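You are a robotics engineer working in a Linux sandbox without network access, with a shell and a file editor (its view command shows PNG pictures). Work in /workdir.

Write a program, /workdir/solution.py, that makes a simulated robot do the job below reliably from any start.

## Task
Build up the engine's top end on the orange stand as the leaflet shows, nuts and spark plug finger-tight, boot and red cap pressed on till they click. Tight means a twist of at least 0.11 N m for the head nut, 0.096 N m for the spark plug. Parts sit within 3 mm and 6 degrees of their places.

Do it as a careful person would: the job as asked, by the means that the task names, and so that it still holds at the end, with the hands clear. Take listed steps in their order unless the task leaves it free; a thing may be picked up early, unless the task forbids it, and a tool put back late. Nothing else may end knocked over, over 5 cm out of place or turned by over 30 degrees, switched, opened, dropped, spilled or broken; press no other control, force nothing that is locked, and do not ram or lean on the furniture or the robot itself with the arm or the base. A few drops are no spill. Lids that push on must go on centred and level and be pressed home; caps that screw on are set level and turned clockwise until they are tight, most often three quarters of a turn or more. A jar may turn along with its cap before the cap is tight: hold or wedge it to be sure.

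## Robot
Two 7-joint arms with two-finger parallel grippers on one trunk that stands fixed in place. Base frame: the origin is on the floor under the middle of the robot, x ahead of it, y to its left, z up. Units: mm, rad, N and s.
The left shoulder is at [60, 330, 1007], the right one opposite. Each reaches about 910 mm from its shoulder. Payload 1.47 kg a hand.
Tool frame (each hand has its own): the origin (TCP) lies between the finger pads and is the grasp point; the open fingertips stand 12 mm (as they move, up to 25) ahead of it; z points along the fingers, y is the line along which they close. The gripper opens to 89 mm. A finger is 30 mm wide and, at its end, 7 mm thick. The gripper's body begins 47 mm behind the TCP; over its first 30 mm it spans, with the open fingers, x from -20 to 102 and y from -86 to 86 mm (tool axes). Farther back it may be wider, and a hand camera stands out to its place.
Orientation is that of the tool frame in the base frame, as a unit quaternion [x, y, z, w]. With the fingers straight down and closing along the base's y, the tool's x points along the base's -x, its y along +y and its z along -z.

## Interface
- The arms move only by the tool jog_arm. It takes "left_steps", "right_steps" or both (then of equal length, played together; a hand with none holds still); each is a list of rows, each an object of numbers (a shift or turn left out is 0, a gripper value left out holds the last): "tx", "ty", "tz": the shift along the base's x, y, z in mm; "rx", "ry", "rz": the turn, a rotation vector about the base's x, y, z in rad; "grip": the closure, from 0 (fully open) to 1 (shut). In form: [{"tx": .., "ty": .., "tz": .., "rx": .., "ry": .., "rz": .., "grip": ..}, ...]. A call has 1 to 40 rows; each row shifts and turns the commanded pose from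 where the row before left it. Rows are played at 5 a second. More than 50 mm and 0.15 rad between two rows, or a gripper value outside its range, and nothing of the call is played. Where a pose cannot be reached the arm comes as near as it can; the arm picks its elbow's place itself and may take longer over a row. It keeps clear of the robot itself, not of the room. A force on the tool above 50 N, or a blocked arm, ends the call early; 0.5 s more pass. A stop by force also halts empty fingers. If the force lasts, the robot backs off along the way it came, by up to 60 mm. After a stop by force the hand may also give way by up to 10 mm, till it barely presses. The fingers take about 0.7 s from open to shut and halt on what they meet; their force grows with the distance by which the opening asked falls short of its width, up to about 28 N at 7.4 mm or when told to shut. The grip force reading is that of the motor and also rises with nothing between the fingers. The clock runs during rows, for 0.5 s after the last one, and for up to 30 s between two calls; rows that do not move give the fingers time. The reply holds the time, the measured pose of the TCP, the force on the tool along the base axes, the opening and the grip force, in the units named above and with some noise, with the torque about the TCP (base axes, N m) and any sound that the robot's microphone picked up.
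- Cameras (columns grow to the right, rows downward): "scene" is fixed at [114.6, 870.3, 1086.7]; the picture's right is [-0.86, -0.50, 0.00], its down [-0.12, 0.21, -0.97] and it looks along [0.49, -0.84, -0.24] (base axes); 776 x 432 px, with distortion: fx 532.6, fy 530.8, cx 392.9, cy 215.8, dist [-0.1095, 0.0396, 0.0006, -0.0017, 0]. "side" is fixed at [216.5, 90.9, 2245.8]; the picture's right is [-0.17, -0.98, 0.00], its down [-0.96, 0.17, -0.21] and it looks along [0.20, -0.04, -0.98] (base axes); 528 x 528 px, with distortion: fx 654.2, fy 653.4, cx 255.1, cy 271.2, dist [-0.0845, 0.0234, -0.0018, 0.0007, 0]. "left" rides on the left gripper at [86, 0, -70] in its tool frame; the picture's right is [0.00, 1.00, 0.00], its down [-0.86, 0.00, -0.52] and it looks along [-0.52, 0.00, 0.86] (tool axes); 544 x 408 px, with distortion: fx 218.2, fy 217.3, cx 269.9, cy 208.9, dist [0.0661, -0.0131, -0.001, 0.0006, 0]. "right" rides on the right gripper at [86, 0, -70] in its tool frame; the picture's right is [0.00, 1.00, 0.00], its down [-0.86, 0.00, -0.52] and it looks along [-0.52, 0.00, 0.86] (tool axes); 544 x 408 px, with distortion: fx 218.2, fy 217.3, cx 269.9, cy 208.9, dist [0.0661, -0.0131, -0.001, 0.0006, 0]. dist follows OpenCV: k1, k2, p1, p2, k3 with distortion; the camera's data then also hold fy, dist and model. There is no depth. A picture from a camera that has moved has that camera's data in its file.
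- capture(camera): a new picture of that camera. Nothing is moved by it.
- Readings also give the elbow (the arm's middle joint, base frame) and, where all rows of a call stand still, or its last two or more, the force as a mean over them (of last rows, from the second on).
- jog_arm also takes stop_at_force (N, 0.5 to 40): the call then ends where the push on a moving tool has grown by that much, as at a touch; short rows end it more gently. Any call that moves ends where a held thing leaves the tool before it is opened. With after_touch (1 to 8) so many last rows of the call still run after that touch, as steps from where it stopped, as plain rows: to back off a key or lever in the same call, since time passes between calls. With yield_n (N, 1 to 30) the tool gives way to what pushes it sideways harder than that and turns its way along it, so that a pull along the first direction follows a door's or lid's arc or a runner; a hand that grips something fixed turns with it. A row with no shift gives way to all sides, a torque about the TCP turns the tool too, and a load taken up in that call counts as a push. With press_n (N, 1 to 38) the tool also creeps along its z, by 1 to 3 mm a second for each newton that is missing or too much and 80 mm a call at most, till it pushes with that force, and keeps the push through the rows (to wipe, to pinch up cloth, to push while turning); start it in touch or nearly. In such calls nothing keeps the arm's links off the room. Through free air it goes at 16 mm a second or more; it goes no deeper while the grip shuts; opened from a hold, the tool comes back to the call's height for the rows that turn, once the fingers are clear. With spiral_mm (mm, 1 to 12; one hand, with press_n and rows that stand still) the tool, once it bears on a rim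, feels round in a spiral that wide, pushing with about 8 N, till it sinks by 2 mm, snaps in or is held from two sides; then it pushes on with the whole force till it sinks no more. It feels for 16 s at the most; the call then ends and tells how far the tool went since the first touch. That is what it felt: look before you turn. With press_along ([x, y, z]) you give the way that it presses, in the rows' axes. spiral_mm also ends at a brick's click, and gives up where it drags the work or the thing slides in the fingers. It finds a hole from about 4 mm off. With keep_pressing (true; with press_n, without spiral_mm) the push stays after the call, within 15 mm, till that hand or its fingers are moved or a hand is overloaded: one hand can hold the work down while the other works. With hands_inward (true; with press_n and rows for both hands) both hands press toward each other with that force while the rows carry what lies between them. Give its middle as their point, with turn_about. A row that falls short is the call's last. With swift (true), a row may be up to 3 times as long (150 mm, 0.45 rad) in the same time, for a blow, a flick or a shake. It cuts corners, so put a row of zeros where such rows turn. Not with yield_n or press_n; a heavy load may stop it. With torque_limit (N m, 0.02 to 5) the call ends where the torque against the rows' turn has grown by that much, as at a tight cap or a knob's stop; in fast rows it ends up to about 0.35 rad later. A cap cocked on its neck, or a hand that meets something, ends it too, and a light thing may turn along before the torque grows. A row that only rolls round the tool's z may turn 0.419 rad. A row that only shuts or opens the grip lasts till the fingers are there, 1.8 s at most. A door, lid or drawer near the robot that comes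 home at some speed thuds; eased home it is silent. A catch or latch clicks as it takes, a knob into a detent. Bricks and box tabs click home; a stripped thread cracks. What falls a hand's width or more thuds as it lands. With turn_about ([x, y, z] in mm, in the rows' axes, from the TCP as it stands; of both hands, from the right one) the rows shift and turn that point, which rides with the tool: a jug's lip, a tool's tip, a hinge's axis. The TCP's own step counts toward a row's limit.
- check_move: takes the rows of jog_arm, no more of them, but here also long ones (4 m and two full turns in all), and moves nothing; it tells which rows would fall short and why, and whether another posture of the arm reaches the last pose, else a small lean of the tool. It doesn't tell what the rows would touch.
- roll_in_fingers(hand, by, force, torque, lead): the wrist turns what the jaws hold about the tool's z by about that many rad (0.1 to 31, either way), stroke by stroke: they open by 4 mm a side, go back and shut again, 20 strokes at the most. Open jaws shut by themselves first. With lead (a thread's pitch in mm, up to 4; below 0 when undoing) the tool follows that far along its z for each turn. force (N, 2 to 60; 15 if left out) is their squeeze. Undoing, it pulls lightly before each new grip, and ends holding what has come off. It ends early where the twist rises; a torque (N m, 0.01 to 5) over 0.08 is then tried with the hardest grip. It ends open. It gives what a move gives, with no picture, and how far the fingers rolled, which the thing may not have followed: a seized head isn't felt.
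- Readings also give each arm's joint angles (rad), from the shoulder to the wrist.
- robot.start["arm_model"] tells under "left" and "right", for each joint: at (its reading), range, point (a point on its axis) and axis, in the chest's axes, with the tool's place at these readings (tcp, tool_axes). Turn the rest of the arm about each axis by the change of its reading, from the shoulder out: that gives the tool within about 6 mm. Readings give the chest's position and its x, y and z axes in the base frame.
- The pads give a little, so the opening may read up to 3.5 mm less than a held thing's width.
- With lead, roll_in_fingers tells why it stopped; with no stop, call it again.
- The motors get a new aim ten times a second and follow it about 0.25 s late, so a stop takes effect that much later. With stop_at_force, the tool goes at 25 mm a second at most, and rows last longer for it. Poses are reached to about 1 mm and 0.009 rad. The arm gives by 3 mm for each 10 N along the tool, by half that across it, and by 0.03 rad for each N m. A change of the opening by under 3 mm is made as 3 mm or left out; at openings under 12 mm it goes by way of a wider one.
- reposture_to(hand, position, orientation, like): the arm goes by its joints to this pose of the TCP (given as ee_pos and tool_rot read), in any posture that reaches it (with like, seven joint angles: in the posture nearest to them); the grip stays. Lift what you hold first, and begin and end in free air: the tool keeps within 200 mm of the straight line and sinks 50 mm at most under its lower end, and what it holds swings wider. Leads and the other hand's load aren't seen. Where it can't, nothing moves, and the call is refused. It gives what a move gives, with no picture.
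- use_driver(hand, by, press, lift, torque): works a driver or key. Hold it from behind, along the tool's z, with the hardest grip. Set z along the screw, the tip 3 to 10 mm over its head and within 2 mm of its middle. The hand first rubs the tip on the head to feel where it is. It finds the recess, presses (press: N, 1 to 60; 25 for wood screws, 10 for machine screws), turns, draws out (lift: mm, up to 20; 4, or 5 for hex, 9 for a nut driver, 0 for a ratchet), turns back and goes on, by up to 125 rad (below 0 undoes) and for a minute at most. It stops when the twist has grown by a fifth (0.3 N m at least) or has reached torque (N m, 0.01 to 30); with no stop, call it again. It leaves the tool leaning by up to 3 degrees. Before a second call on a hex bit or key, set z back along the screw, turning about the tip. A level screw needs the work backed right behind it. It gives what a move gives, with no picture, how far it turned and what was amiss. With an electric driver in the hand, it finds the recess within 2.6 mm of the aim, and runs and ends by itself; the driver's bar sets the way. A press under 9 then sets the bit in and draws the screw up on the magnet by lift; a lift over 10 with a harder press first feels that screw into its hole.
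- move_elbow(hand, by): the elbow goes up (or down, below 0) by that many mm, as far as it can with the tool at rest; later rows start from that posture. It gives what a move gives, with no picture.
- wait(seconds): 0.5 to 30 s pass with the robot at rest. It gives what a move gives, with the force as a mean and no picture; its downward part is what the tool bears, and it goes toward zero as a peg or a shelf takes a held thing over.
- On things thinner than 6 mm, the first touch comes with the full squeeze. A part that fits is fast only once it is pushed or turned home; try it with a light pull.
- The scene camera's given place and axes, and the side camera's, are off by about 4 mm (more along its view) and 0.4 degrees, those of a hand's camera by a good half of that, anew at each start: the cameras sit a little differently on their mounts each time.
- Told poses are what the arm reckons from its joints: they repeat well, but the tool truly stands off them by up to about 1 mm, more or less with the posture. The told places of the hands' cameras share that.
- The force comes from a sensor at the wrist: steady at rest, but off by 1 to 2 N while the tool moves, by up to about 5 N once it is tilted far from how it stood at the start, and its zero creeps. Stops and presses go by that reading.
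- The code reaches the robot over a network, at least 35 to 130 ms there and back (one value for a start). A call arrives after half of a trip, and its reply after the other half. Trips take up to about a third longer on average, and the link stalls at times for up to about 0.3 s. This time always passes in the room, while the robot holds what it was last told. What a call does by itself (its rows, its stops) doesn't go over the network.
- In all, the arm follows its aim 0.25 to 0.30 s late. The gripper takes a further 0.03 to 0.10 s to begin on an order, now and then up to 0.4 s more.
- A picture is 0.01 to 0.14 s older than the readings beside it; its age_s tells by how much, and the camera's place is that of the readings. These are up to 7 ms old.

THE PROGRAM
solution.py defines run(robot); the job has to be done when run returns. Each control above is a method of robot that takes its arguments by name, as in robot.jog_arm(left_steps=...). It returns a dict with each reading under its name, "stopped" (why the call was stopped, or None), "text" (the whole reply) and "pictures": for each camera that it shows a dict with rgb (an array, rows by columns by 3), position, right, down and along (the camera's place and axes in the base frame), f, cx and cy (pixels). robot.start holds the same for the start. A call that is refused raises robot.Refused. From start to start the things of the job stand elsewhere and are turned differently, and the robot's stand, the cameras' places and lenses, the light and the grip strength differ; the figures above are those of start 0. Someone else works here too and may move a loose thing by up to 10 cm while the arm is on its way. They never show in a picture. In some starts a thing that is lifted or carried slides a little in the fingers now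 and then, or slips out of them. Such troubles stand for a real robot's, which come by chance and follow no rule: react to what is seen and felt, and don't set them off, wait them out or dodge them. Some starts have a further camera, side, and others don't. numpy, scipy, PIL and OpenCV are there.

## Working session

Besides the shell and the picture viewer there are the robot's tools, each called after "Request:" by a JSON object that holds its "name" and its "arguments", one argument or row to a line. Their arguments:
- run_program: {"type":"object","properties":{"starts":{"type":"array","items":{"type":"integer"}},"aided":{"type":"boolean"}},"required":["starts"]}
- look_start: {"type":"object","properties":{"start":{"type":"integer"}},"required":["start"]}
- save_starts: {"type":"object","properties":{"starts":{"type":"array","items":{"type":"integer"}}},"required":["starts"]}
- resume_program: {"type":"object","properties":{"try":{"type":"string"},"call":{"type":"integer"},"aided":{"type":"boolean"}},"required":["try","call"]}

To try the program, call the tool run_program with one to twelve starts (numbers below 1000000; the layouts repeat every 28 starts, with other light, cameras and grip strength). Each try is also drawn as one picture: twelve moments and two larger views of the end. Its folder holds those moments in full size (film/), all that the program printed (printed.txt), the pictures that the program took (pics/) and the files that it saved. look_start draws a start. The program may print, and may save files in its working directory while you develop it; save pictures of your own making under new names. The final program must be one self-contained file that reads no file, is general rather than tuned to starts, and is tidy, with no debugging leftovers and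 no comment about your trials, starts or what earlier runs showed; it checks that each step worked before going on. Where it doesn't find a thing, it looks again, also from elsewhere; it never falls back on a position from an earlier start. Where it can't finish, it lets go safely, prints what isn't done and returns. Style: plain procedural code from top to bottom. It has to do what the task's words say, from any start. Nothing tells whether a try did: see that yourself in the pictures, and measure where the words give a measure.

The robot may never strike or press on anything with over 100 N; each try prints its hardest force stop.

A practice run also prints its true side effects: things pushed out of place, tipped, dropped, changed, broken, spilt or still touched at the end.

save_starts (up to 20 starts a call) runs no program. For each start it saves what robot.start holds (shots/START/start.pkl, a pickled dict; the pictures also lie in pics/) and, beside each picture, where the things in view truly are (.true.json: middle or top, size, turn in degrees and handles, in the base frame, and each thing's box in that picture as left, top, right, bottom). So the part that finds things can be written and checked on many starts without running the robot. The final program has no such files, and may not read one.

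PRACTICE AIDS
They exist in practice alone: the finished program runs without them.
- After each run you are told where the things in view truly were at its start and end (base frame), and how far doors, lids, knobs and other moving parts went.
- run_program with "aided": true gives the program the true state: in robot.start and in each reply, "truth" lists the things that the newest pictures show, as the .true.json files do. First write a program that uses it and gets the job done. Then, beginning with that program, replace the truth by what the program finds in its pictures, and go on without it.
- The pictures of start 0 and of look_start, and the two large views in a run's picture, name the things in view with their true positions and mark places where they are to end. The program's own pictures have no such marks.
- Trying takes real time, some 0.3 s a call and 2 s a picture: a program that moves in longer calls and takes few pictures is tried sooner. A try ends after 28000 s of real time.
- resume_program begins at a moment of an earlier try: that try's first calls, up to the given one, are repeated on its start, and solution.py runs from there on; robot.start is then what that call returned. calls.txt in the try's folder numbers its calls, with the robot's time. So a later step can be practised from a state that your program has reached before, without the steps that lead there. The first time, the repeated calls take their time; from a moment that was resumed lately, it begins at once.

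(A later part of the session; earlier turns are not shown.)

```bash
cd /workdir; cat src/f_plan.py
```

```text
# ---------------------------------------------------------------- planning grasps

ANY_WAY = tuple(range(0, 180, 15))


def grip_kind(site, width, half, turns=ANY_WAY, depth=7.0, slide=12, lean=37.5, enough=1.0, least=0.4,
              thin=False, keep_off=(), overhang=0.0, cost=0.0):
    """A way to hold a part.

    The pads close along the y axis of the site (a pose in the part's frame, which may be turned about the
    part's axis) on faces that reach half = (x, z) from it. The fingertips may reach depth past the site and
    slide aside from it. They should cover enough of those faces, no less than the least share of that, and
    none of the points to keep off. For a thin part they may go down till they touch what it lies on. The part is
    wider than its holder by overhang.
    """
    faces = np.array(list(itertools.product(np.linspace(-half[0], half[0], 7), [0], np.linspace(-half[1], half[1], 7))))
    return {"site": site, "width": width, "faces": faces, "turns": turns, "depth": depth, "enough": enough,
            "least": least, "thin": thin, "keep off": np.reshape(keep_off, (-1, 3)), "overhang": overhang, "cost": cost,
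            "slides": np.arange(-slide, slide + 1, 3), "leans": np.arange(-min(lean, 30), lean + 1, 7.5)}


def end_pinch(length):
    return grip_kind(frame(UP * length / 2, turn("x", 90)), length, (2, 2), (0,), 5.0, 12, 30, cost=2.0)


GASKET_GRIPS = [grip_kind(frame(UP * 0.7), 86.0, (30, 0), (0, 90), 11.0, 33, 45, 0.42, thin=True),
                grip_kind(frame((0, 32.4, 0.7)), 21.2, (13, 0), (0, 90, 180, 270), 6.0, 0, 7.5, thin=True, cost=1.0)]
GRIPS = {
    "cap": [grip_kind(frame(UP * 7), 31.0, (0, 5.5), depth=6.0)],
    "dowel": [grip_kind(frame(UP * 8), 12.0, (0, 6)), end_pinch(16.0)],
    "base gasket": GASKET_GRIPS,
    "barrel": [grip_kind(frame((0, 32.3, 54)), 27.0, (11, 5), (0, 90, 180, 270), 9.5, 0, 15)],
    "head gasket": GASKET_GRIPS,
    "head": [grip_kind(frame(UP * 19.3), 78.4, (12, 3), (90,), 4.0, 12, 45, 0.6, 0.2)],
    "washer": [grip_kind(frame(UP), 17.0, (1, 0.5), depth=3.5, lean=30, least=0.7, thin=True, overhang=4.0)],
    "nut": [grip_kind(frame(UP * 12), 15.0, (0, 10)), end_pinch(27.5)],
    "plug": [grip_kind(frame(UP * 40), 10.5, (0, 10), keep_off=[(x, 0, -12) for x in (-8, 0, 8)]),
             grip_kind(frame(UP * 23), 17.5, (0, 4), cost=0.5)],
    "boot": [grip_kind(frame(UP * 26), 19.5, (0, 10), depth=8.5)],
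}


def is_round(kind):
    return kind not in SYMMETRY


def levelled(item):
    """A part's pose; a round one that doesn't stand upright is rolled so that its y axis is level."""
    axis = item["pose"][:3, 2]
    if not is_round(item["kind"]) or abs(axis[2]) > 0.97:
        return item["pose"]
    y = unit(np.cross(UP, axis))
    return frame(item["pose"][:3, 3], np.c_[np.cross(y, axis), y, axis])


def insets(poses, points, width):
    """How far inside the pads' outline the points lie, for each pose of the tool."""
    local = (points - poses[:, None, :3, 3]) @ poses[:, :3, :3]
    return np.minimum(15 - np.abs(local[..., 0]), fingertip(width) - local[..., 2])


def grasps_at(space, site, up, grip):
    """The free grasps at one site of a part: poses of the tool, openings, widths, touches and costs."""
    width, poses, costs = grip["width"], [], []
    for across in (site[:3, 1], -site[:3, 1]):
        axes = np.c_[np.cross(across, up), across, up]
        for lean in grip["leans"]:
            rotation = axes @ turn("y", -lean) @ DOWN
            corner = 15 * abs(np.sin(np.radians(lean)))
            for slide in grip["slides"]:
                tip = site[:3, 3] + axes @ (slide, 0, corner - grip["depth"])
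                poses.append(frame(tip - fingertip(width) * rotation[:, 2], rotation))
                costs.append(grip["cost"] + max(lean, -1.5 * lean) / 30 + abs(slide) / 60 + 12 * across[2] ** 2)
    poses, found = np.array(poses), []
    for play, extra in ((14, 0.0), (7, 0.7)):
        opening = min(width + play, OPEN)
        at_most, easily = headroom(space, poses, opening, width + grip["overhang"])
        for higher in [0, 2, 4] + [6] * (grip["depth"] > 10) + [-CLEARANCE] * grip["thin"]:
            rise, touching = np.maximum(-at_most, 0) + higher, higher < 0
            raised = poses.copy()
            raised[:, :3, 3] += np.outer(rise, up)
            covered = ramp(insets(raised, carry(site, grip["faces"]), width), 0, 3.5).mean(1) / grip["enough"]
            good = (covered > 0.22) & (at_most < 0) if touching else covered > grip["least"]
            good &= (insets(raised, carry(site, grip["keep off"]), width) < -1.5).all(1)
            cost = costs + 3 * np.maximum(1 - covered, 0) + extra + 1.0 * (easily + rise < -0.5) + 0.7 * touching
            found += [(pose, opening, width, touching, price) for pose, price in zip(raised[good], cost[good])]
        poses, costs = poses[at_most < -1], np.array(costs)[at_most < -1]
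        if opening == OPEN or not len(poses):
            break
    return found


def rough_grips(item):
    """Level pinches across a small part in every direction. It may turn in them, so they serve only to lay it aside."""
    corners, back = carry(item["pose"], item["model"]["corners"]), np.linalg.inv(levelled(item))
    sites = [frame(middle_of(item), turn("z", angle)) for angle in ANY_WAY]
    return [grip_kind(back @ site, np.ptp(corners @ site[:3, 1]).round(), (2, 2), (0,), 5.0, 9, 45, cost=3.0)
            for site in sites]


def grasps(space, item, like=None):
    """The free grasps of a part; with like, only those that close much as that pose of the tool does."""
    found, rolls = [], is_round(item["kind"])
    for grip in GRIPS[item["kind"]] + (rough_grips(item) if item.get("rough") else []):
        for angle in grip["turns"]:
            site = levelled(item) @ frame(rotation=turn("z", angle)) @ grip["site"]
            up = unit(UP - site[2, 1] * site[:3, 1]) if rolls else site[:3, 2]
            if abs(site[2, 1]) < (0.55 if rolls else 0.35) and (like is None or abs(site[:3, 1] @ like[:3, 1]) > 0.97):
                found += grasps_at(space, site, up, grip)
    return found


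def alike(kind, pose, steps=15):
    """The poses in which a part fills the same place."""
    poses = [pose @ frame(rotation=turn("z", angle)) for angle in range(0, 360, SYMMETRY.get(kind, steps))]
    if kind == "dowel":
        poses += [other @ frame(UP * 16, DOWN) for other in poses]
    return np.array(poses)


def awkwardness(job, hand, poses, rise, slack=0):
    """The arm's strain at these poses; infinite near a pose that it has failed to reach."""
    cost = strain(job["shoulders"][hand], poses, rise, slack)
    for pose in job["banned"][hand]:
        near = np.linalg.norm((poses - pose)[:, :2, 3], axis=1) < 50
        cost[near & (apart(poses[:, :3, :3], pose[:3, :3]) < 20)] = np.inf
    return cost


def best_release(job, space, hand, holds, widths, costs, goal, slack=0):
    """Which hold to use and at which target, so that the hand is free and in reach there.

    A hold is the tool's pose in the part's frame. The goal has the targets (poses of the part), how far over
    them the part comes in, how far over them it may be let go, and the cost of each mm of that.
    Returns the whole cost, the hold's number, the tool's pose at the target and how far over it to let go.
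    """
    poses = (goal["targets"] @ holds[:, None]).reshape(-1, 4, 4)
    index = np.arange(len(poses)) // len(goal["targets"])
    least = costs[index] + awkwardness(job, hand, poses, goal["entry"] + 10, slack)
    least[(poses[:, 2, 2] > 0.3) | (poses[:, 2, 0] < -0.7)] = np.inf  # the fingers up, or the camera underneath
    order, best = np.argsort(least), (11.0 + 3 * slack, None, None, None)
    for start in range(0, len(order), 600):
        some = order[start:start + 600]
        some = some[least[some] < best[0]]
        for width in set(widths[index[some]]):
            group = some[widths[index[some]] == width]
            at_most, easily = headroom(space, poses[group], min(width + 6, OPEN), width, slack)
            drop = np.maximum(-at_most, 0)
            cost = least[group] + np.minimum(goal["drop cost"] * drop, 4) + 0.7 * (easily + drop < -0.5)
            cost += np.where(drop > goal["drop"] + slack, np.inf, 2.0 * (drop > goal["drop"]))
            if cost.min() < best[0]:
                best = (cost.min(), index[group][cost.argmin()], poses[group][cost.argmin()], drop[cost.argmin()])
        if not len(some):
            break
    return best


def best_plan(job, item, goal, hands=HANDS, like=None):
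    """The easiest way for one hand to take a part and bring it to the goal, or None.

    With like, the tool is to take it turned much as in that pose.
    """
    space = free_space(job, everything(job, but=item))
    found, plans = grasps(space, item, like), []
    if not found:
        return None
    poses, openings, widths, touches, costs = map(np.array, zip(*found))
    for hand in hands:
        turning = apart(poses[:, :3, :3], tool_pose(job, hand)[:3, :3])
        cost = costs + awkwardness(job, hand, poses, 50) + turning / 400
        if like is not None:
            cost += np.linalg.norm((poses - like)[:, :3, 3], axis=1) / 60
        some = np.flatnonzero(np.isfinite(cost) & (like is None or apart(poses[:, :3, :3], like[:3, :3]) < 18))
        holds = np.linalg.inv(levelled(item)) @ poses[some]
        whole, chosen, release, _ = best_release(job, space, hand, holds, widths[some], cost[some], goal)
        if chosen is not None:
            best = some[chosen]
            plans.append({"cost": whole, "hand": hand, "item": item, "pose": poses[best], "release": release,
                          "opening": openings[best], "width": widths[best], "touching": touches[best]})
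    return min(plans, key=lambda plan: plan["cost"], default=None)


def step(kind, spot, seat, entry, press, drop=0.5, drop_cost=0.0, tight=None):
    """A part's way onto the engine, with heights over the bench.

    It comes in at the entry and is pushed toward its seat with press. It may be let go up to drop over the seat.
    A screwed part then goes on down till it is tight.
    """
    return {"kind": kind, "seat": frame((*spot, seat)), "entry": entry - seat, "press": press,
            "drop": drop, "drop cost": drop_cost, "tight": frame((*spot, tight or seat))}


CLICKING = ("cap", "boot")
BARREL_TOP = DECK + GASKET + BARREL
HEAD_FOOT = BARREL_TOP + GASKET
STEPS = (
    [step("cap", NECK, 64.3, NECK_TOP, 25)]
    + [step("dowel", stud, DECK - 8, STUD_TOP, 5, 85, 0.01) for stud in STUDS[:2]]
    + [step("base gasket", (0, 0), DECK, STUD_TOP, 5, 75, 0.4), step("barrel", (0, 0), DECK + GASKET, STUD_TOP, 8)]
    + [step("dowel", stud, BARREL_TOP - 8, STUD_TOP, 5, 28, 0.03) for stud in STUDS[:2]]
    + [step("head gasket", (0, 0), BARREL_TOP, STUD_TOP, 5, 22, 0.4), step("head", (0, 0), HEAD_FOOT, STUD_TOP, 8)]
    + [step("washer", stud, HEAD_FOOT + HEAD_PLATE, STUD_TOP, 0, 15.0, 0.25) for stud in STUDS]
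    + [step("nut", stud, STUD_TOP - 4.5, STUD_TOP, 4, tight=HEAD_FOOT + HEAD_PLATE + 2) for stud in STUDS]
    + [step("plug", (0, 0), HEAD_FOOT + 20.2, HEAD_FOOT + HEAD, 4, tight=HEAD_FOOT + 14.7),
       step("boot", (0, 0), HEAD_FOOT + 45.7, HEAD_FOOT + 74.7, 25)]
)


def goal_of(job, task):
    return dict(task, targets=alike(task["kind"], job["engine"]["pose"] @ task["seat"]))


def with_part(whole, kind, pose):
    """A model with a part added at a pose in its frame."""
    def moved(body):
        return solid(carry(pose, body["corners"]))

    edges = [outline(moved(edge["body"]), edge["shade"]) if "body" in edge else
             {**edge, "from": carry(pose, edge["from"]), "to": carry(pose, edge["to"])}
             for edge in MODELS[kind]["edges"] if kind in SYMMETRY or kind == "plug"]
    return model(whole["solids"] + [moved(body) for body in MODELS[kind]["solids"]], whole["edges"] + edges)


def screwing_poses(engine):
    """The tool straight over each stud and rolled all round, as when it turns a nut."""
    return np.array([engine @ frame((*stud, STUD_TOP + 26), turn("z", angle) @ DOWN)
                     for stud in STUDS for angle in range(0, 360, 20)])


def swept_plate(engine, shift):
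    corners = carry(engine["pose"], oblong(-79, 79, -96, 66, 0))
    return np.vstack([corners, corners + shift])


def highest_within(space, corners):
    """The highest point of a height map inside the hull of these corners."""
    mask = np.zeros(space["tight"].shape, np.uint8)
    cv2.fillConvexPoly(mask, cv2.convexHull(np.rint(corners[:, :2] - space["low"])[:, ::-1].astype(np.int32)), 1)
    return space["tight"][mask > 0].max()


def best_slide(job):
    """The hand that is to turn the nuts, and the least slide of the stand that lets it reach every stud."""
    engine, options = job["engine"], []
    fixed = free_space(job, job["boards"] + job["clutter"])
    loose = free_space(job, job["parts"])
    for hand, shift in itertools.product(HANDS, itertools.product(range(-160, 1, 5), range(-30, 31, 5), [0])):
        poses = screwing_poses(shifted(engine["pose"], shift))
        lack = max(12 - spare_reach(job["shoulders"][hand], poses[::18]).min(), 0)
        options.append((np.linalg.norm(shift) + 20 * lack, hand, np.array(shift, float), poses))
    best = (np.inf, HANDS[0], np.zeros(3))
    for cost, hand, shift, poses in sorted(options, key=lambda option: option[0]):
        if cost > best[0]:
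            break
        way = swept_plate(engine, shift)
        if shift.any() and highest_within(fixed, way) > job["bench"] + 1:
            continue
        cost += 30 * (shift.any() and highest_within(loose, way) > job["bench"] + 1)
        cost += 200 * (gaps(fixed, "wide", poses, hand_points(27, 27)[1]).min() < 10)
        best = min(best, (cost, hand, shift), key=lambda option: option[0])
    return best[1:]


def resting(item):
    """How a part would rest flat at the origin, its far end or its x axis toward +x."""
    kind = item["kind"]
    return lying(kind, np.zeros(3), 0, 0) if kind in LYING_RADIUS and abs(item["pose"][2, 2]) < 0.8 else np.eye(4)


def free_places(job, things, size, inside):
    """Some places so far inside the boards that have so much room to these things, the nearer ones first."""
    space, places = free_space(job, things), []
    room = cv2.distanceTransform((space["wide"] < job["bench"] + BOARD + 1).astype(np.uint8), cv2.DIST_L2, 5)
    for _, board in itertools.product(range(3), job["boards"]):
        cells = np.argwhere(room > size)
        offsets = (cells + space["low"] - board["pose"][:2, 3]) @ board["pose"][:2, :2]
        cells = cells[np.abs(offsets).max(1) < 150 - inside]
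        if len(cells):
            best = cells[(np.minimum(room[tuple(cells.T)], size + 17) - 0.1 * cells[:, 0]).argmax()]
            places.append(np.r_[best + space["low"], job["bench"] + BOARD])
            cv2.circle(room, best[::-1].tolist(), 60, 0, -1)
    return places


def goal_aside(job, item):
    """Free places on the boards where a part can be laid down. A gasket may lie on a holder or over an edge."""
    kind, rest = item["kind"], levelled(dict(item, pose=resting(item)))
    size = np.abs(item["model"]["corners"] - item["model"]["middle"]).max() + 6
    angles = range(-90, 91, 30) if rest[2, 2] < 0.8 else range(0, 360, 30)
    if kind.endswith("gasket"):
        places = free_places(job, [other for other in everything(job, item) if other["kind"] != "board"], size, 10)
        targets = [settled(job, kind, standing(place, 0, angle)) for place in places for angle in angles]
    else:
        places = free_places(job, everything(job, item), size, 30)
        targets = [frame(place, turn("z", angle)) @ rest for place in places for angle in angles]
    return {"targets": np.reshape(targets, (-1, 4, 4)), "entry": 30, "drop": 12.0, "drop cost": 0.5}


def plan_aside(job, item, onward=None):
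    """A plan and a goal for laying a part aside; if it can be done, to where it can be taken on to the onward goal."""
    goal = goal_aside(job, item)
    left = dict(job, parts=[other for other in job["parts"] if other is not item])
    for _ in range(12 if onward else 0):
        plan = best_plan(job, item, goal)
        if plan is None:
            break
        target = plan["release"] @ np.linalg.inv(plan["pose"]) @ levelled(item)
        alike_ones = np.array([np.abs(alike(item["kind"], other) - target).max((1, 2)).min() < 0.1
                               for other in goal["targets"]])
        if best_plan(left, dict(item, pose=target), onward):
            return plan, dict(goal, targets=goal["targets"][alike_ones])
        goal = dict(goal, targets=goal["targets"][~alike_ones])
    goal = goal_aside(job, item)
    return best_plan(job, item, goal), goal


def can_take(job, item, others):
    """Whether a hand can reach a grasp of a part that is free of the other things."""
    poses = np.array([found[0] for found in grasps(free_space(job, others), item)])
    return len(poses) > 0 and any(np.isfinite(awkwardness(job, hand, poses, 50)).any() for hand in HANDS)


def drag_targets(job, item):
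    """Where a part could be dragged to, the best first: a gasket till it overhangs a board, others just aside."""
    pose, options = item["pose"], []
    if item["kind"].endswith("gasket"):
        for board, side in itertools.product(job["boards"], range(0, 360, 90)):
            edge = board["pose"] @ frame(rotation=turn("z", side))
            for along, inside in itertools.product(range(-110, 111, 10), (11, 19)):
                poses = alike(item["kind"], edge @ frame((150 - inside, along, BOARD)))
                target = poses[apart(poses[:, :3, :3], pose[:3, :3]).argmin()]
                options.append((np.linalg.norm((target - pose)[:3, 3]) + 10 * inside, target))
    else:
        for length, way in itertools.product((40, 70, 120), range(0, 360, 30)):
            shift = length * heading(way)
            sinks = ground(job, pose[:3, 3]) - ground(job, pose[:3, 3] + shift)
            options.append((length + shift[0], shifted(pose, shift - UP * sinks)))
    return [target for _, target in sorted(options, key=lambda option: option[0])]


def dragging_poses(item, opening):
    """The tool with its fingertips on top of a part, and how far it leans."""
    flat = item["kind"].endswith("gasket")
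    top = middle_of(item) + 0.7 * UP
    if not flat:
        top[2] = carry(item["pose"], item["model"]["corners"])[:, 2].max()
    ways = list(itertools.product(range(0, 360, 90 if flat else 30), (0, 15, 30, 45)))
    rotations = [(item["pose"][:3, :3] if flat else np.eye(3)) @ turn("z", angle) @ turn("y", -lean) @ DOWN
                 for angle, lean in ways]
    poses = [frame(top - rotation @ (-15 * bool(lean), 0, fingertip(opening)), rotation)
             for rotation, (_, lean) in zip(rotations, ways)]
    return np.array(poses), np.array(ways)[:, 1]


def dragged(item, target, share=1.0):
    """The level motion that takes a part a share of its way to a target."""
    middle, angle = middle_of(item), wrapped(bearing(target[:3, 0]) - bearing(item["pose"][:3, 0]))
    shift = (carry(target, item["model"]["middle"]) - middle) * LEVEL
    return frame(middle + share * shift, turn("z", share * angle)) @ frame(-middle)


def plan_drag(job, item):
    """A way to drag a part to where it can be taken: the hand, its opening and first pose, and the part's target."""
    kind, others = item["kind"], everything(job, item)
    space, opening = free_space(job, others), 62 if kind.endswith("gasket") else 4
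    points = (surface(item["model"]["solids"], 3) if is_round(kind) else underside(kind)).astype(np.float32)
    poses, leans = dragging_poses(item, opening)
    free = headroom(space, poses, opening, opening)[0] > -1
    for target in drag_targets(job, item):
        way = np.array([dragged(item, target, share) @ item["pose"] for share in np.linspace(0, 1, 25)])
        room = gaps(space, "bare", way, points)
        if room.min() < min(room[0], 0) - 1.5:
            continue
        ends = dragged(item, target) @ poses
        usable = free & (headroom(space, ends, opening, opening)[0] > -1)
        costs = [np.where(usable, awkwardness(job, hand, poses, 50) + awkwardness(job, hand, ends, 40), np.inf)
                 + leans / 30 for hand in HANDS]
        if np.isfinite(costs).any() and can_take(job, dict(item, pose=target), others):
            hand, best = np.unravel_index(np.argmin(costs), np.shape(costs))
            return HANDS[hand], opening, poses[best], target
    return None
```

```bash
cd /workdir; cat src/g_motion.py src/h_look.py
```

```text
# ---------------------------------------------------------------- moving the arms

def call(job, control, **arguments):
    """Uses one of the robot's controls and keeps its readings."""
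    reply = getattr(job["robot"], control)(**arguments)
    job["now"].update(reply)
    job["clicked"] |= "heard: snap" in reply["text"]
    return reply


def tool_pose(job, hand):
    return frame(job["now"][hand + "_ee_pos"], Rotation.from_quat(job["now"][hand + "_tool_rot"]).as_matrix())


def height_of(job, hand):
    return job["now"][hand + "_ee_pos"][2]


def opening_of(job, hand):
    return job["now"][hand + "_opening"]


def row(shift=(0, 0, 0), spin=(0, 0, 0)):
    return dict(zip(("tx", "ty", "tz", "rx", "ry", "rz"), map(float, np.r_[shift, spin])))


def closure(opening):
    return {"grip": float(np.clip(1 - opening / OPEN, 0, 1))}


def rows_along(poses, pace=1.0):
    """Even rows that lead through the poses; at pace 1 they are nearly as long as rows may be."""
    poses = np.array(poses)
    turns = Rotation.from_matrix(poses[:, :3, :3])
    effort = np.maximum(np.linalg.norm(np.diff(poses[:, :3, 3], axis=0), axis=1) / 45,
                        (turns[1:] * turns[:-1].inv()).magnitude() / 0.14)
    done = np.r_[0, np.cumsum(effort / pace + 1e-6)]
    marks = np.linspace(0, done[-1], int(np.ceil(done[-1])) + 1)
    places = np.array([np.interp(marks, done, poses[:, axis, 3]) for axis in range(3)]).T
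    turns = Slerp(done, turns)(marks)
    return [row(*change) for change in zip(np.diff(places, axis=0), (turns[1:] * turns[:-1].inv()).as_rotvec())]


def play(job, hand, rows, **options):
    """Plays rows and tells why they were stopped, if they were. A load that left the fingers ends the try."""
    for start in range(0, len(rows), 40):
        stopped = call(job, "jog_arm", **{hand + "_steps": rows[start:start + 40]}, **options)["stopped"]
        load = job["load"]
        if load and load["hand"] == hand and opening_of(job, hand) < load["asked"] + 2.5:
            job["load"] = None
            raise Missed(f"the {load['kind']} slipped out of the fingers")
        if stopped:
            return stopped
    return None


def move(job, hand, goal, pace=1.0, **options):
    return play(job, hand, rows_along([tool_pose(job, hand), goal], pace), **options)


def settle(job, hand, goal, within=0.5, weights=(1, 1, 0.3)):
    """Goes straight to a near pose and corrects until it is there."""
    for _ in range(4):
        now = tool_pose(job, hand)
        if np.linalg.norm((goal - now)[:3, 3] * weights) < within and apart(goal[:3, :3], now[:3, :3]) < 0.8:
            return
        move(job, hand, goal, 0.5)
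    if np.linalg.norm((goal - tool_pose(job, hand))[:3, 3]) > 3:
        raise Missed("the arm fell short of its pose")


def feel_down(job, hand, by, force, way=UP):
    """Lowers the tool gently and tells whether it touched something. An early touch must be felt twice."""
    end = tool_pose(job, hand)[:3, 3] @ way - by
    for _ in range(3):
        count = max(int(np.ceil(by / 4)), 1)
        if not play(job, hand, [row(-way * by / count)] * count, stop_at_force=force):
            return False
        before, by = by, tool_pose(job, hand)[:3, 3] @ way - end
        if by < 6 or before - by < 1.5:
            break
    return True


def moving_points(job, hand, opening):
    """Points on the hand, while its fingers go to an opening, and on its load."""
    narrow, wide = sorted(max(round(value), 4) for value in (opening, opening_of(job, hand)))
    points = list(hand_points(wide, narrow))
    if job["load"] and job["load"]["hand"] == hand:
        points.append(carry(job["load"]["pose"], surface(job["load"]["model"]["solids"], 8)))
    return np.vstack(points).astype(np.float32)


def clear_over(job, hand, pose, opening, by):
    """The pose, raised as far as it takes to be so much over all things, and drawn in to be in reach."""
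    space, shoulder = free_space(job, everything(job)), job["shoulders"][hand]
    pose = shifted(pose, UP * max(by - gaps(space, "wide", pose[None], moving_points(job, hand, opening))[0], 0))
    return shifted(pose, unit((shoulder - pose[:3, 3]) * LEVEL) * max(5 - spare_reach(shoulder, pose), 0))


def falls_short(job, hand, poses):
    text = job["robot"].check_move(**{hand + "_steps": rows_along(poses, 3.0)[:40]})["text"]
    return "would fall short" in text


def go(job, hand, goal, opening=None, onward=()):
    """Goes to a pose by a free way, with the fingers at an opening when it comes down.

    False if it can't, or if it couldn't go on from there to the onward poses.
    """
    start, shoulder, space = tool_pose(job, hand), job["shoulders"][hand], free_space(job, everything(job))
    points = moving_points(job, hand, opening or opening_of(job, hand))
    ways = [(route(space, shoulder, start, goal, points, pull), pull) for pull in (0, 70, 140)]
    for way, _ in sorted(ways, key=lambda option: option[0][:, 2, 3].max() + option[1] / 2):
        if falls_short(job, hand, [start, *way, goal, *onward]):
            continue
        rows = rows_along([start, way[0]], 0.8) + [row()] + rows_along(way) + [row()] + rows_along([way[-1], goal], 0.6)
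        if opening:
            rows[len(rows) // 3].update(closure(opening))
        if play(job, hand, rows):
            raise Missed("the arm was stopped on its way")
        return np.linalg.norm((goal - tool_pose(job, hand))[:3, 3]) < 8
    return False


def home(job, hand):
    """A pose in free air in front of a hand's shoulder."""
    shoulder = job["shoulders"][hand]
    return frame(shoulder + [330, np.sign(shoulder[1]) * 70, 20], DOWN)


def untangle(job, hand):
    """Brings an arm home by its joints, into the posture that it has at the start but with the wrist unrolled."""
    pose = tool_pose(job, hand)
    inward = unit((job["shoulders"][hand] - pose[:3, 3]) * LEVEL)
    move(job, hand, clear_over(job, hand, shifted(pose, 20 * UP), opening_of(job, hand), 70), 0.6)
    go(job, hand, frame(home(job, hand)[:3, 3] - 100 * inward, pose[:3, :3]))
    like = list(job["robot"].start[hand + "_joint angles"][:6]) + [0.0]
    call(job, "reposture_to", hand=hand, position=home(job, hand)[:3, 3].tolist(), like=like,
         orientation=Rotation.from_matrix(DOWN).as_quat().tolist())


def travel(job, hand, goal, opening=None, onward=()):
    """Goes to a pose, after the other hand has gone out of the way."""
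    other = HANDS[hand == HANDS[0]]
    if np.linalg.norm((home(job, other) - tool_pose(job, other))[:3, 3]) > 40:
        park(job, other)
    if not go(job, hand, goal, opening, onward):
        untangle(job, hand)
        if not go(job, hand, goal, opening, onward):
            job["banned"][hand].append(goal)
            raise Missed("a pose is out of the arm's reach")


def park(job, hand):
    if not go(job, hand, home(job, hand)) or job["now"][hand + "_joint angles"][5] < 0.3:
        untangle(job, hand)

# ---------------------------------------------------------------- looking

def snapshot(job, hand):
    """A hand camera's picture, with the fingers as they stand in it."""
    picture = call(job, "capture", camera=hand)["pictures"][hand]
    fingers = thing("fingers", tool_pose(job, hand), model(finger_solids(max(opening_of(job, hand), 4))))
    return {"hand": hand, "picture": picture, "own": [fingers]}


def view_of(job, shot):
    camera = job["cameras"][shot["hand"]]
    return make_view(shot["picture"], told_eye(shot["picture"]) @ camera["fix"], camera["cast"], shot["own"])


def look(job, hand):
    return view_of(job, snapshot(job, hand))


def stand_over(job, hand, place):
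    """Brings a hand's camera to look straight down from a place, or from as near to it as is free."""
    shoulder = job["shoulders"][hand]
    place = np.r_[max(place[0], shoulder[0] + 330), place[1:]]
    rotation = turn("z", bearing(place - shoulder) / 2) @ turn("y", -31) @ DOWN
    pose = frame(place - rotation @ (86, 0, -70), rotation)
    travel(job, hand, clear_over(job, hand, pose, OPEN, 30), OPEN)


def look_down(job, hand, place):
    stand_over(job, hand, place)
    return snapshot(job, hand)


def calibrate(job, hand, shots):
    """Learns how a hand's camera truly sits and what cast it has, from pictures with open fingers."""
    pictures = [shot["picture"] for shot in shots]
    told = np.linalg.inv(shots[0]["own"][0]["pose"]) @ told_eye(pictures[0])
    job["cameras"][hand] = {"fix": np.linalg.inv(told) @ true_mount(pictures, told, 88.8),
                            "cast": np.median([colour_cast(picture["rgb"]) for picture in pictures], axis=0)}


def find_stand(job):
    """Finds the engine on its stand, and with it the bench's height, from high up."""
    for hand, offset in (("left", (540, -240, 125)), ("right", (540, 240, 125)),
                         ("left", (470, 0, 150)), ("right", (470, 0, 150))):
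        shot = look_down(job, hand, job["shoulders"][hand] + offset)
        job["cameras"].setdefault(hand, {"fix": np.eye(4), "cast": colour_cast(shot["picture"]["rgb"])})
        view = view_of(job, shot)
        low = np.round(view["eye"][:2, 3]) - (280, 400)
        for bench in job["bench"] + np.array([0, -20, 20, -40, 40]):
            pose, score = find_engine(MODELS["engine"], [view], bench, low, low + (680, 800))
            if score > 0.5:
                return frame(pose[:3, 3], turn("z", bearing(pose[:3, 0]))), shot
    raise Failed("the engine's stand can't be found")


def sight_engine(job, views, anchor=(0, 0, STUD_TOP), shape=None):
    """Brings the engine's pose up to date, so that it is truest at the anchor. False if it has gone from there."""
    engine, load = job["engine"], job["load"]
    others = neighbours(job["parts"], engine["pose"][:3, 3])
    if load:
        others.append(dict(load, pose=tool_pose(job, load["hand"]) @ load["pose"]))
    pose, score, in_sight = fit(shape or engine["model"], engine["pose"], views, [4, 4, 0.3, 0.1, 0.1, 3], others)
    glimpse = load and load["kind"] == "boot"  # the hand then hides all but the plug, which tells no distance
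    if score > 0.3 and (not glimpse or np.linalg.norm((pose - engine["pose"])[:2, 3]) > 3):
        rotation = turn("z", bearing(pose[:3, 0]))
        engine["pose"] = frame(np.r_[(carry(pose, anchor) - rotation @ anchor)[:2], job["bench"]], rotation)
    return score > 0.3 or bool(load and in_sight < 0.1)


def find_engine_again(job):
    """Looks for the engine from above with a free hand, for it may have been moved."""
    engine, views = job["engine"], []
    hands = [hand for hand in HANDS if not job["load"] or hand != job["load"]["hand"]]
    for hand, offset in itertools.product(hands, ((-70, 0, 370), (-30, 90, 350), (-30, -90, 350))):
        views.append(view_of(job, look_down(job, hand, engine["pose"][:3, 3] + offset)))
        if fit(engine["model"], engine["pose"], views, [1, 1, 0.3, 0.1, 0.1, 1])[1] > 0.4:
            return
        pose, score = find_engine(engine["model"], views, job["bench"], job["low"], job["high"])
        if score > 0.4:
            engine["pose"] = standing(pose[:3, 3], job["bench"], bearing(pose[:3, 0]))
            return
    raise Missed("the engine's stand can't be found")


def in_frame(view, pose):
    """A view with all its poses given in the frame of a pose."""
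    back = np.linalg.inv(pose)
    return dict(view, eye=back @ view["eye"], own=[dict(part, pose=back @ part["pose"]) for part in view["own"]])


def sweep(job, offset=(0, 0, 0)):
    """Pictures of the whole work place, by each hand of its side."""
    shots = []
    for hand, side in (("left", 1), ("right", -1)):
        spots = [(15, 0, 300), (20, 170, 265), (20, 370, 265), (-190, 370, 265), (-190, 170, 265), (-170, 0, 300)]
        for spot in spots if hand == "left" else spots[1:-1]:
            with contextlib.suppress(Missed):
                shots.append(look_down(job, hand, job["centre"] + np.multiply(spot, (1, side, 1)) + offset))
    return shots


def lacking(job, kind):
    """How many parts of a kind are still to be fitted but haven't been found."""
    return sum(task["kind"] == kind for task in job["to do"]) - sum(item["kind"] == kind for item in job["parts"])


def find_parts(job, views):
    """Finds anew all the parts that are still to be fitted. What near looks have shown at a place counts more."""
    def beside(item, others, within):
        return [other for other in others
                if other["kind"] == item["kind"] and np.linalg.norm(middle_of(other) - middle_of(item)) < within]

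    def doubts(item):
        return len(beside(item, job["mistakes"], 10))

    confirmed, job["parts"] = [item for item in job["parts"] if item.get("confirmed")], []
    without_plate = dict(job["engine"], model=model(job["engine"]["model"]["solids"][1:]))
    for engine, kind in itertools.product((job["engine"], without_plate), WANTED):
        wanted = lacking(job, kind)
        found = detect(job, kind, views, job["parts"] + [engine], wanted + 3) if wanted else []
        for item in sorted((item for item in found if doubts(item) < 2), key=doubts)[:wanted]:
            same = [other for other in beside(item, confirmed, 5)
                    if abs(other["pose"][:3, 2] @ item["pose"][:3, 2]) > 0.95 and kind in LYING_RADIUS]
            job["parts"].append(same[0] if same else dict(item, views=views_of(views, middle_of(item), 3)))


def search(job, views=()):
    """Looks over the work place, from other places each time, until every part that is needed is found."""
    views = list(views)
    for _ in job["offsets"]:
        if views and not any(lacking(job, kind) for kind in WANTED):
            return
        job["offsets"] = np.roll(job["offsets"], -1, axis=0)
        views += [view_of(job, shot) for shot in sweep(job, job["offsets"][-1])]
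        find_parts(job, views)


def feel_board(job):
    """How much higher a board is than it was seen, by touch."""
    options = [(hand, frame(place + UP * (fingertip(20) + 18), turn("z", bearing(place - shoulder)) @ DOWN))
               for place in free_places(job, everything(job), 30, 30) for hand, shoulder in job["shoulders"].items()]
    if not options:
        return 0.0
    hand, pose = min(options, key=lambda way: awkwardness(job, way[0], way[1][None], 30)[0] + way[1][1, 3] / 1000)
    travel(job, hand, pose, 20)
    touched = feel_down(job, hand, 36, 4)
    error = height_of(job, hand) - fingertip(opening_of(job, hand)) - GIVE - job["bench"] - BOARD
    move(job, hand, shifted(pose, 15 * UP), 0.5)
    return error if touched else 0.0


def map_bench(job, views, engine):
    """Finds the boards, the parts and what else is on the bench, with the engine at this pose."""
    job.update(engine=thing("engine", standing(engine[:3, 3], engine[2, 3], bearing(engine[:3, 0]))), bench=engine[2, 3])
    job["boards"] = find_boards(views, job["engine"], job["low"], job["high"])
    job["floor"] = free_space(job, job["boards"])["bare"]
    find_parts(job, views)
    job["clutter"] = find_clutter(job, views, job["parts"] + [job["engine"]])


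def survey(job):
    """Finds everything on the bench. The bench's height is taken from the engine at first, then felt."""
    pose, overview = find_stand(job)
    job.update(engine=thing("engine", pose), centre=pose[:3, 3], bench=pose[2, 3],
               low=np.round(pose[:2, 3]) - (400, 620), high=np.round(pose[:2, 3]) + (360, 620))
    shots = sweep(job)
    for hand in HANDS:
        calibrate(job, hand, [shot for shot in shots if shot["hand"] == hand])
    views = [view_of(job, shot) for shot in shots + [overview]]
    pose = max((fit(MODELS["engine"], shifted(pose, UP * higher), views, [4, 4, 4, 0.05, 0.05, 3],
                    spans=(8, 6, 6, 4, 4, 3, 2, 2)) for higher in (0, -8, 8)), key=lambda result: result[1])[0]
    map_bench(job, views, pose)
    error = feel_board(job)
    views = [in_frame(view, frame(-UP * np.clip(error, -2.5, 2.5))) for view in views]
    map_bench(job, views, fit(MODELS["engine"], shifted(pose, UP * error), views, [4, 4, 0.01, 0.05, 0.05, 3])[0])
    search(job, views)


def end_for_end(shape, pose):
    return pose @ frame(2 * shape["middle"], DOWN)


def other_poses(job, item):
    """How else a part could lie where it was seen, with how far off each guess may be and how likely it is."""
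    kind, pose, place = item["kind"], item["pose"], middle_of(item)
    free, flat = [3, 3, 3, 10, 10, 10], [3, 3, 0.05, 0.1, 0.1, 10]
    options = [(pose, free, 0.0)]
    if kind == "barrel":
        options += [(pose @ frame(rotation=turn("z", angle)), free, -0.01) for angle in (90, 180, 270)]
    if kind in SYMMETRY:
        return options + [(settled(job, kind, pose), flat, 0.05)]
    floors = {ground(job, place + 10 * heading(way)) for way in range(0, 360, 45)}
    if kind == "cap" and len(floors) > 1:
        options += [(guess, free, 0.0) for guess in leaning(kind, place, job["bench"])]
    if kind == "washer":
        options += [(guess, [4, 4, 1.5, 25, 25, 25], -0.05) for guess in on_edge(place, ground(job, place))]
    if abs(pose[2, 2]) > 0.8 or kind not in LYING_RADIUS:
        return options + [(standing(place, z + 8 * (kind == "washer" and pose[2, 3] > z + 4)), flat, 0.1) for z in floors]
    options.append((end_for_end(item["model"], pose), free, 0.0))
    return options + [(lying(kind, place, z, bearing(pose[:3, 2]) + turned), flat, 0.04 if kind == "plug" else 0.08)
                      for z in floors for turned in (0, 180)]


def look_again(job, hand, item):
    """Brings a part's pose up to date with a near picture. Ends the try if the part isn't there any more."""
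    view, kind, shape = look(job, hand), item["kind"], item["model"]
    known = [other for other in job["parts"] + [job["engine"]] if other is not item]
    near, level = neighbours(known, middle_of(item)), [4, 4, 0.05, 0.1, 0.1, 8]
    score = fit(shape, item["pose"], [view], level, near)[1]
    if score < 0.5:
        fresh = detect(job, kind, [view], known, 1)
        if fresh and fresh[0]["rank"] > score + odds(job, kind, item["pose"], [view]) + 0.12:
            moved = np.linalg.norm(middle_of(fresh[0]) - middle_of(item)) > 6
            item.update(fresh[0], views=[] if moved else item["views"])
            near = neighbours(known, middle_of(item))
        elif score < LEAST_SCORE * (0.6 if item.get("confirmed") else 1):
            job["parts"] = [other for other in job["parts"] if other is not item]
            job["mistakes"].append(item)
            raise Missed(f"the {kind} isn't where it was seen")
    item["views"] = item["views"][:2] + item["views"][2:][-1:] + [view]
    fits = [(fit(shape, guess, item["views"], spread, near, (4, 3, 2, 2)), bonus)
            for guess, spread, bonus in other_poses(job, item)]
    pose = max(((pose, score + bonus + odds(job, kind, pose, item["views"])) for (pose, score, _), bonus in fits),
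               key=lambda option: option[1])[0]
    item["pose"], item["score"], _ = fit(shape, pose, [view], level, near, (4, 3, 2, 2))
    item["confirmed"] = True


def sight_load(job, view):
    """Corrects how the load sits in the fingers.

    One view tells little of a small thing's distance, so that is taken to have slid the way its weight pulls.
    """
    load = job["load"]
    shape, tool = load["model"], tool_pose(job, load["hand"])
    level = frame(tool[:3, 3], turn("z", bearing(tool[:3, 1]) - 90))
    view, guess = in_frame(view, level), np.linalg.inv(level) @ tool @ load["pose"]
    if is_round(load["kind"]):
        firm, slid, spans = [0.3, 0.2, 0.3, 0.3, 1, 0.3], [0.3, 0.2, 3, 0.3, 8, 0.3], (4, 3, 2, 2)
    else:
        firm, slid, spans = [2, 2, 2, 3, 3, 2], [3, 2, 3, 3, 8, 2], (8, 6, 4, 3, 2, 2)
    if load["kind"] == "washer":
        slid[4] = 1.5
    options = [(fit(shape, guess, [view], firm, spans=spans), 0.12)]
    options += [(fit(shape, shifted(guess, -UP * by), [view], slid, spans=(8, 6, 4, 3, 2, 2)), 0.0) for by in (0, 4)]
    if load["kind"] in ("nut", "plug", "boot"):
        other_way = fit(shape, end_for_end(shape, guess), [view], slid, spans=spans)
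        bore_up = load["kind"] == "nut" and bore_sign(view, other_way[0]) == 1
        options.append((other_way, 0.4 if bore_up else -0.15))
    (pose, score, _), bonus = max(options, key=lambda option: option[0][1] + option[1])
    if score + max(bonus, 0) > 0.35:
        load["pose"] = np.linalg.inv(tool) @ level @ pose


def dowel_shows(view, seat):
    """Whether a seated dowel's bright rim shows in front of its stud."""
    top = carry(seat, UP * 16)
    way = bearing(view["eye"][:3, 3] - top)
    arc = np.array([heading(way + angle) for angle in range(-40, 41, 10)])
    tops = top + np.outer(np.arange(-1, 1.1, 0.5), heading(way))[:, None]
    outer, inner = (sample(view["shades"]["light"], pixels(view, tops + radius * arc)).mean(1) for radius in (5.1, 2.0))
    return (outer - inner).max() > 0.12


def seen_at(job, kind, seat, views):
    """The part that the views show at or near a seat, or None. All this is in the engine's frame."""
    if kind == "dowel":
        return thing(kind, seat) if dowel_shows(views[-1], seat) else None
    engine = dict(job["engine"], pose=np.eye(4))
    fits = [fit(MODELS[kind], shifted(seat, UP * higher), views, [1, 1, 3, 3, 3, 2], [engine], (4, 3, 2, 2))
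            for higher in (0, 8)]
    pose, score, in_sight = max(fits, key=lambda result: result[1])
    return thing(kind, pose, score=score) if score > LEAST_SCORE and in_sight > 0.1 else None
```

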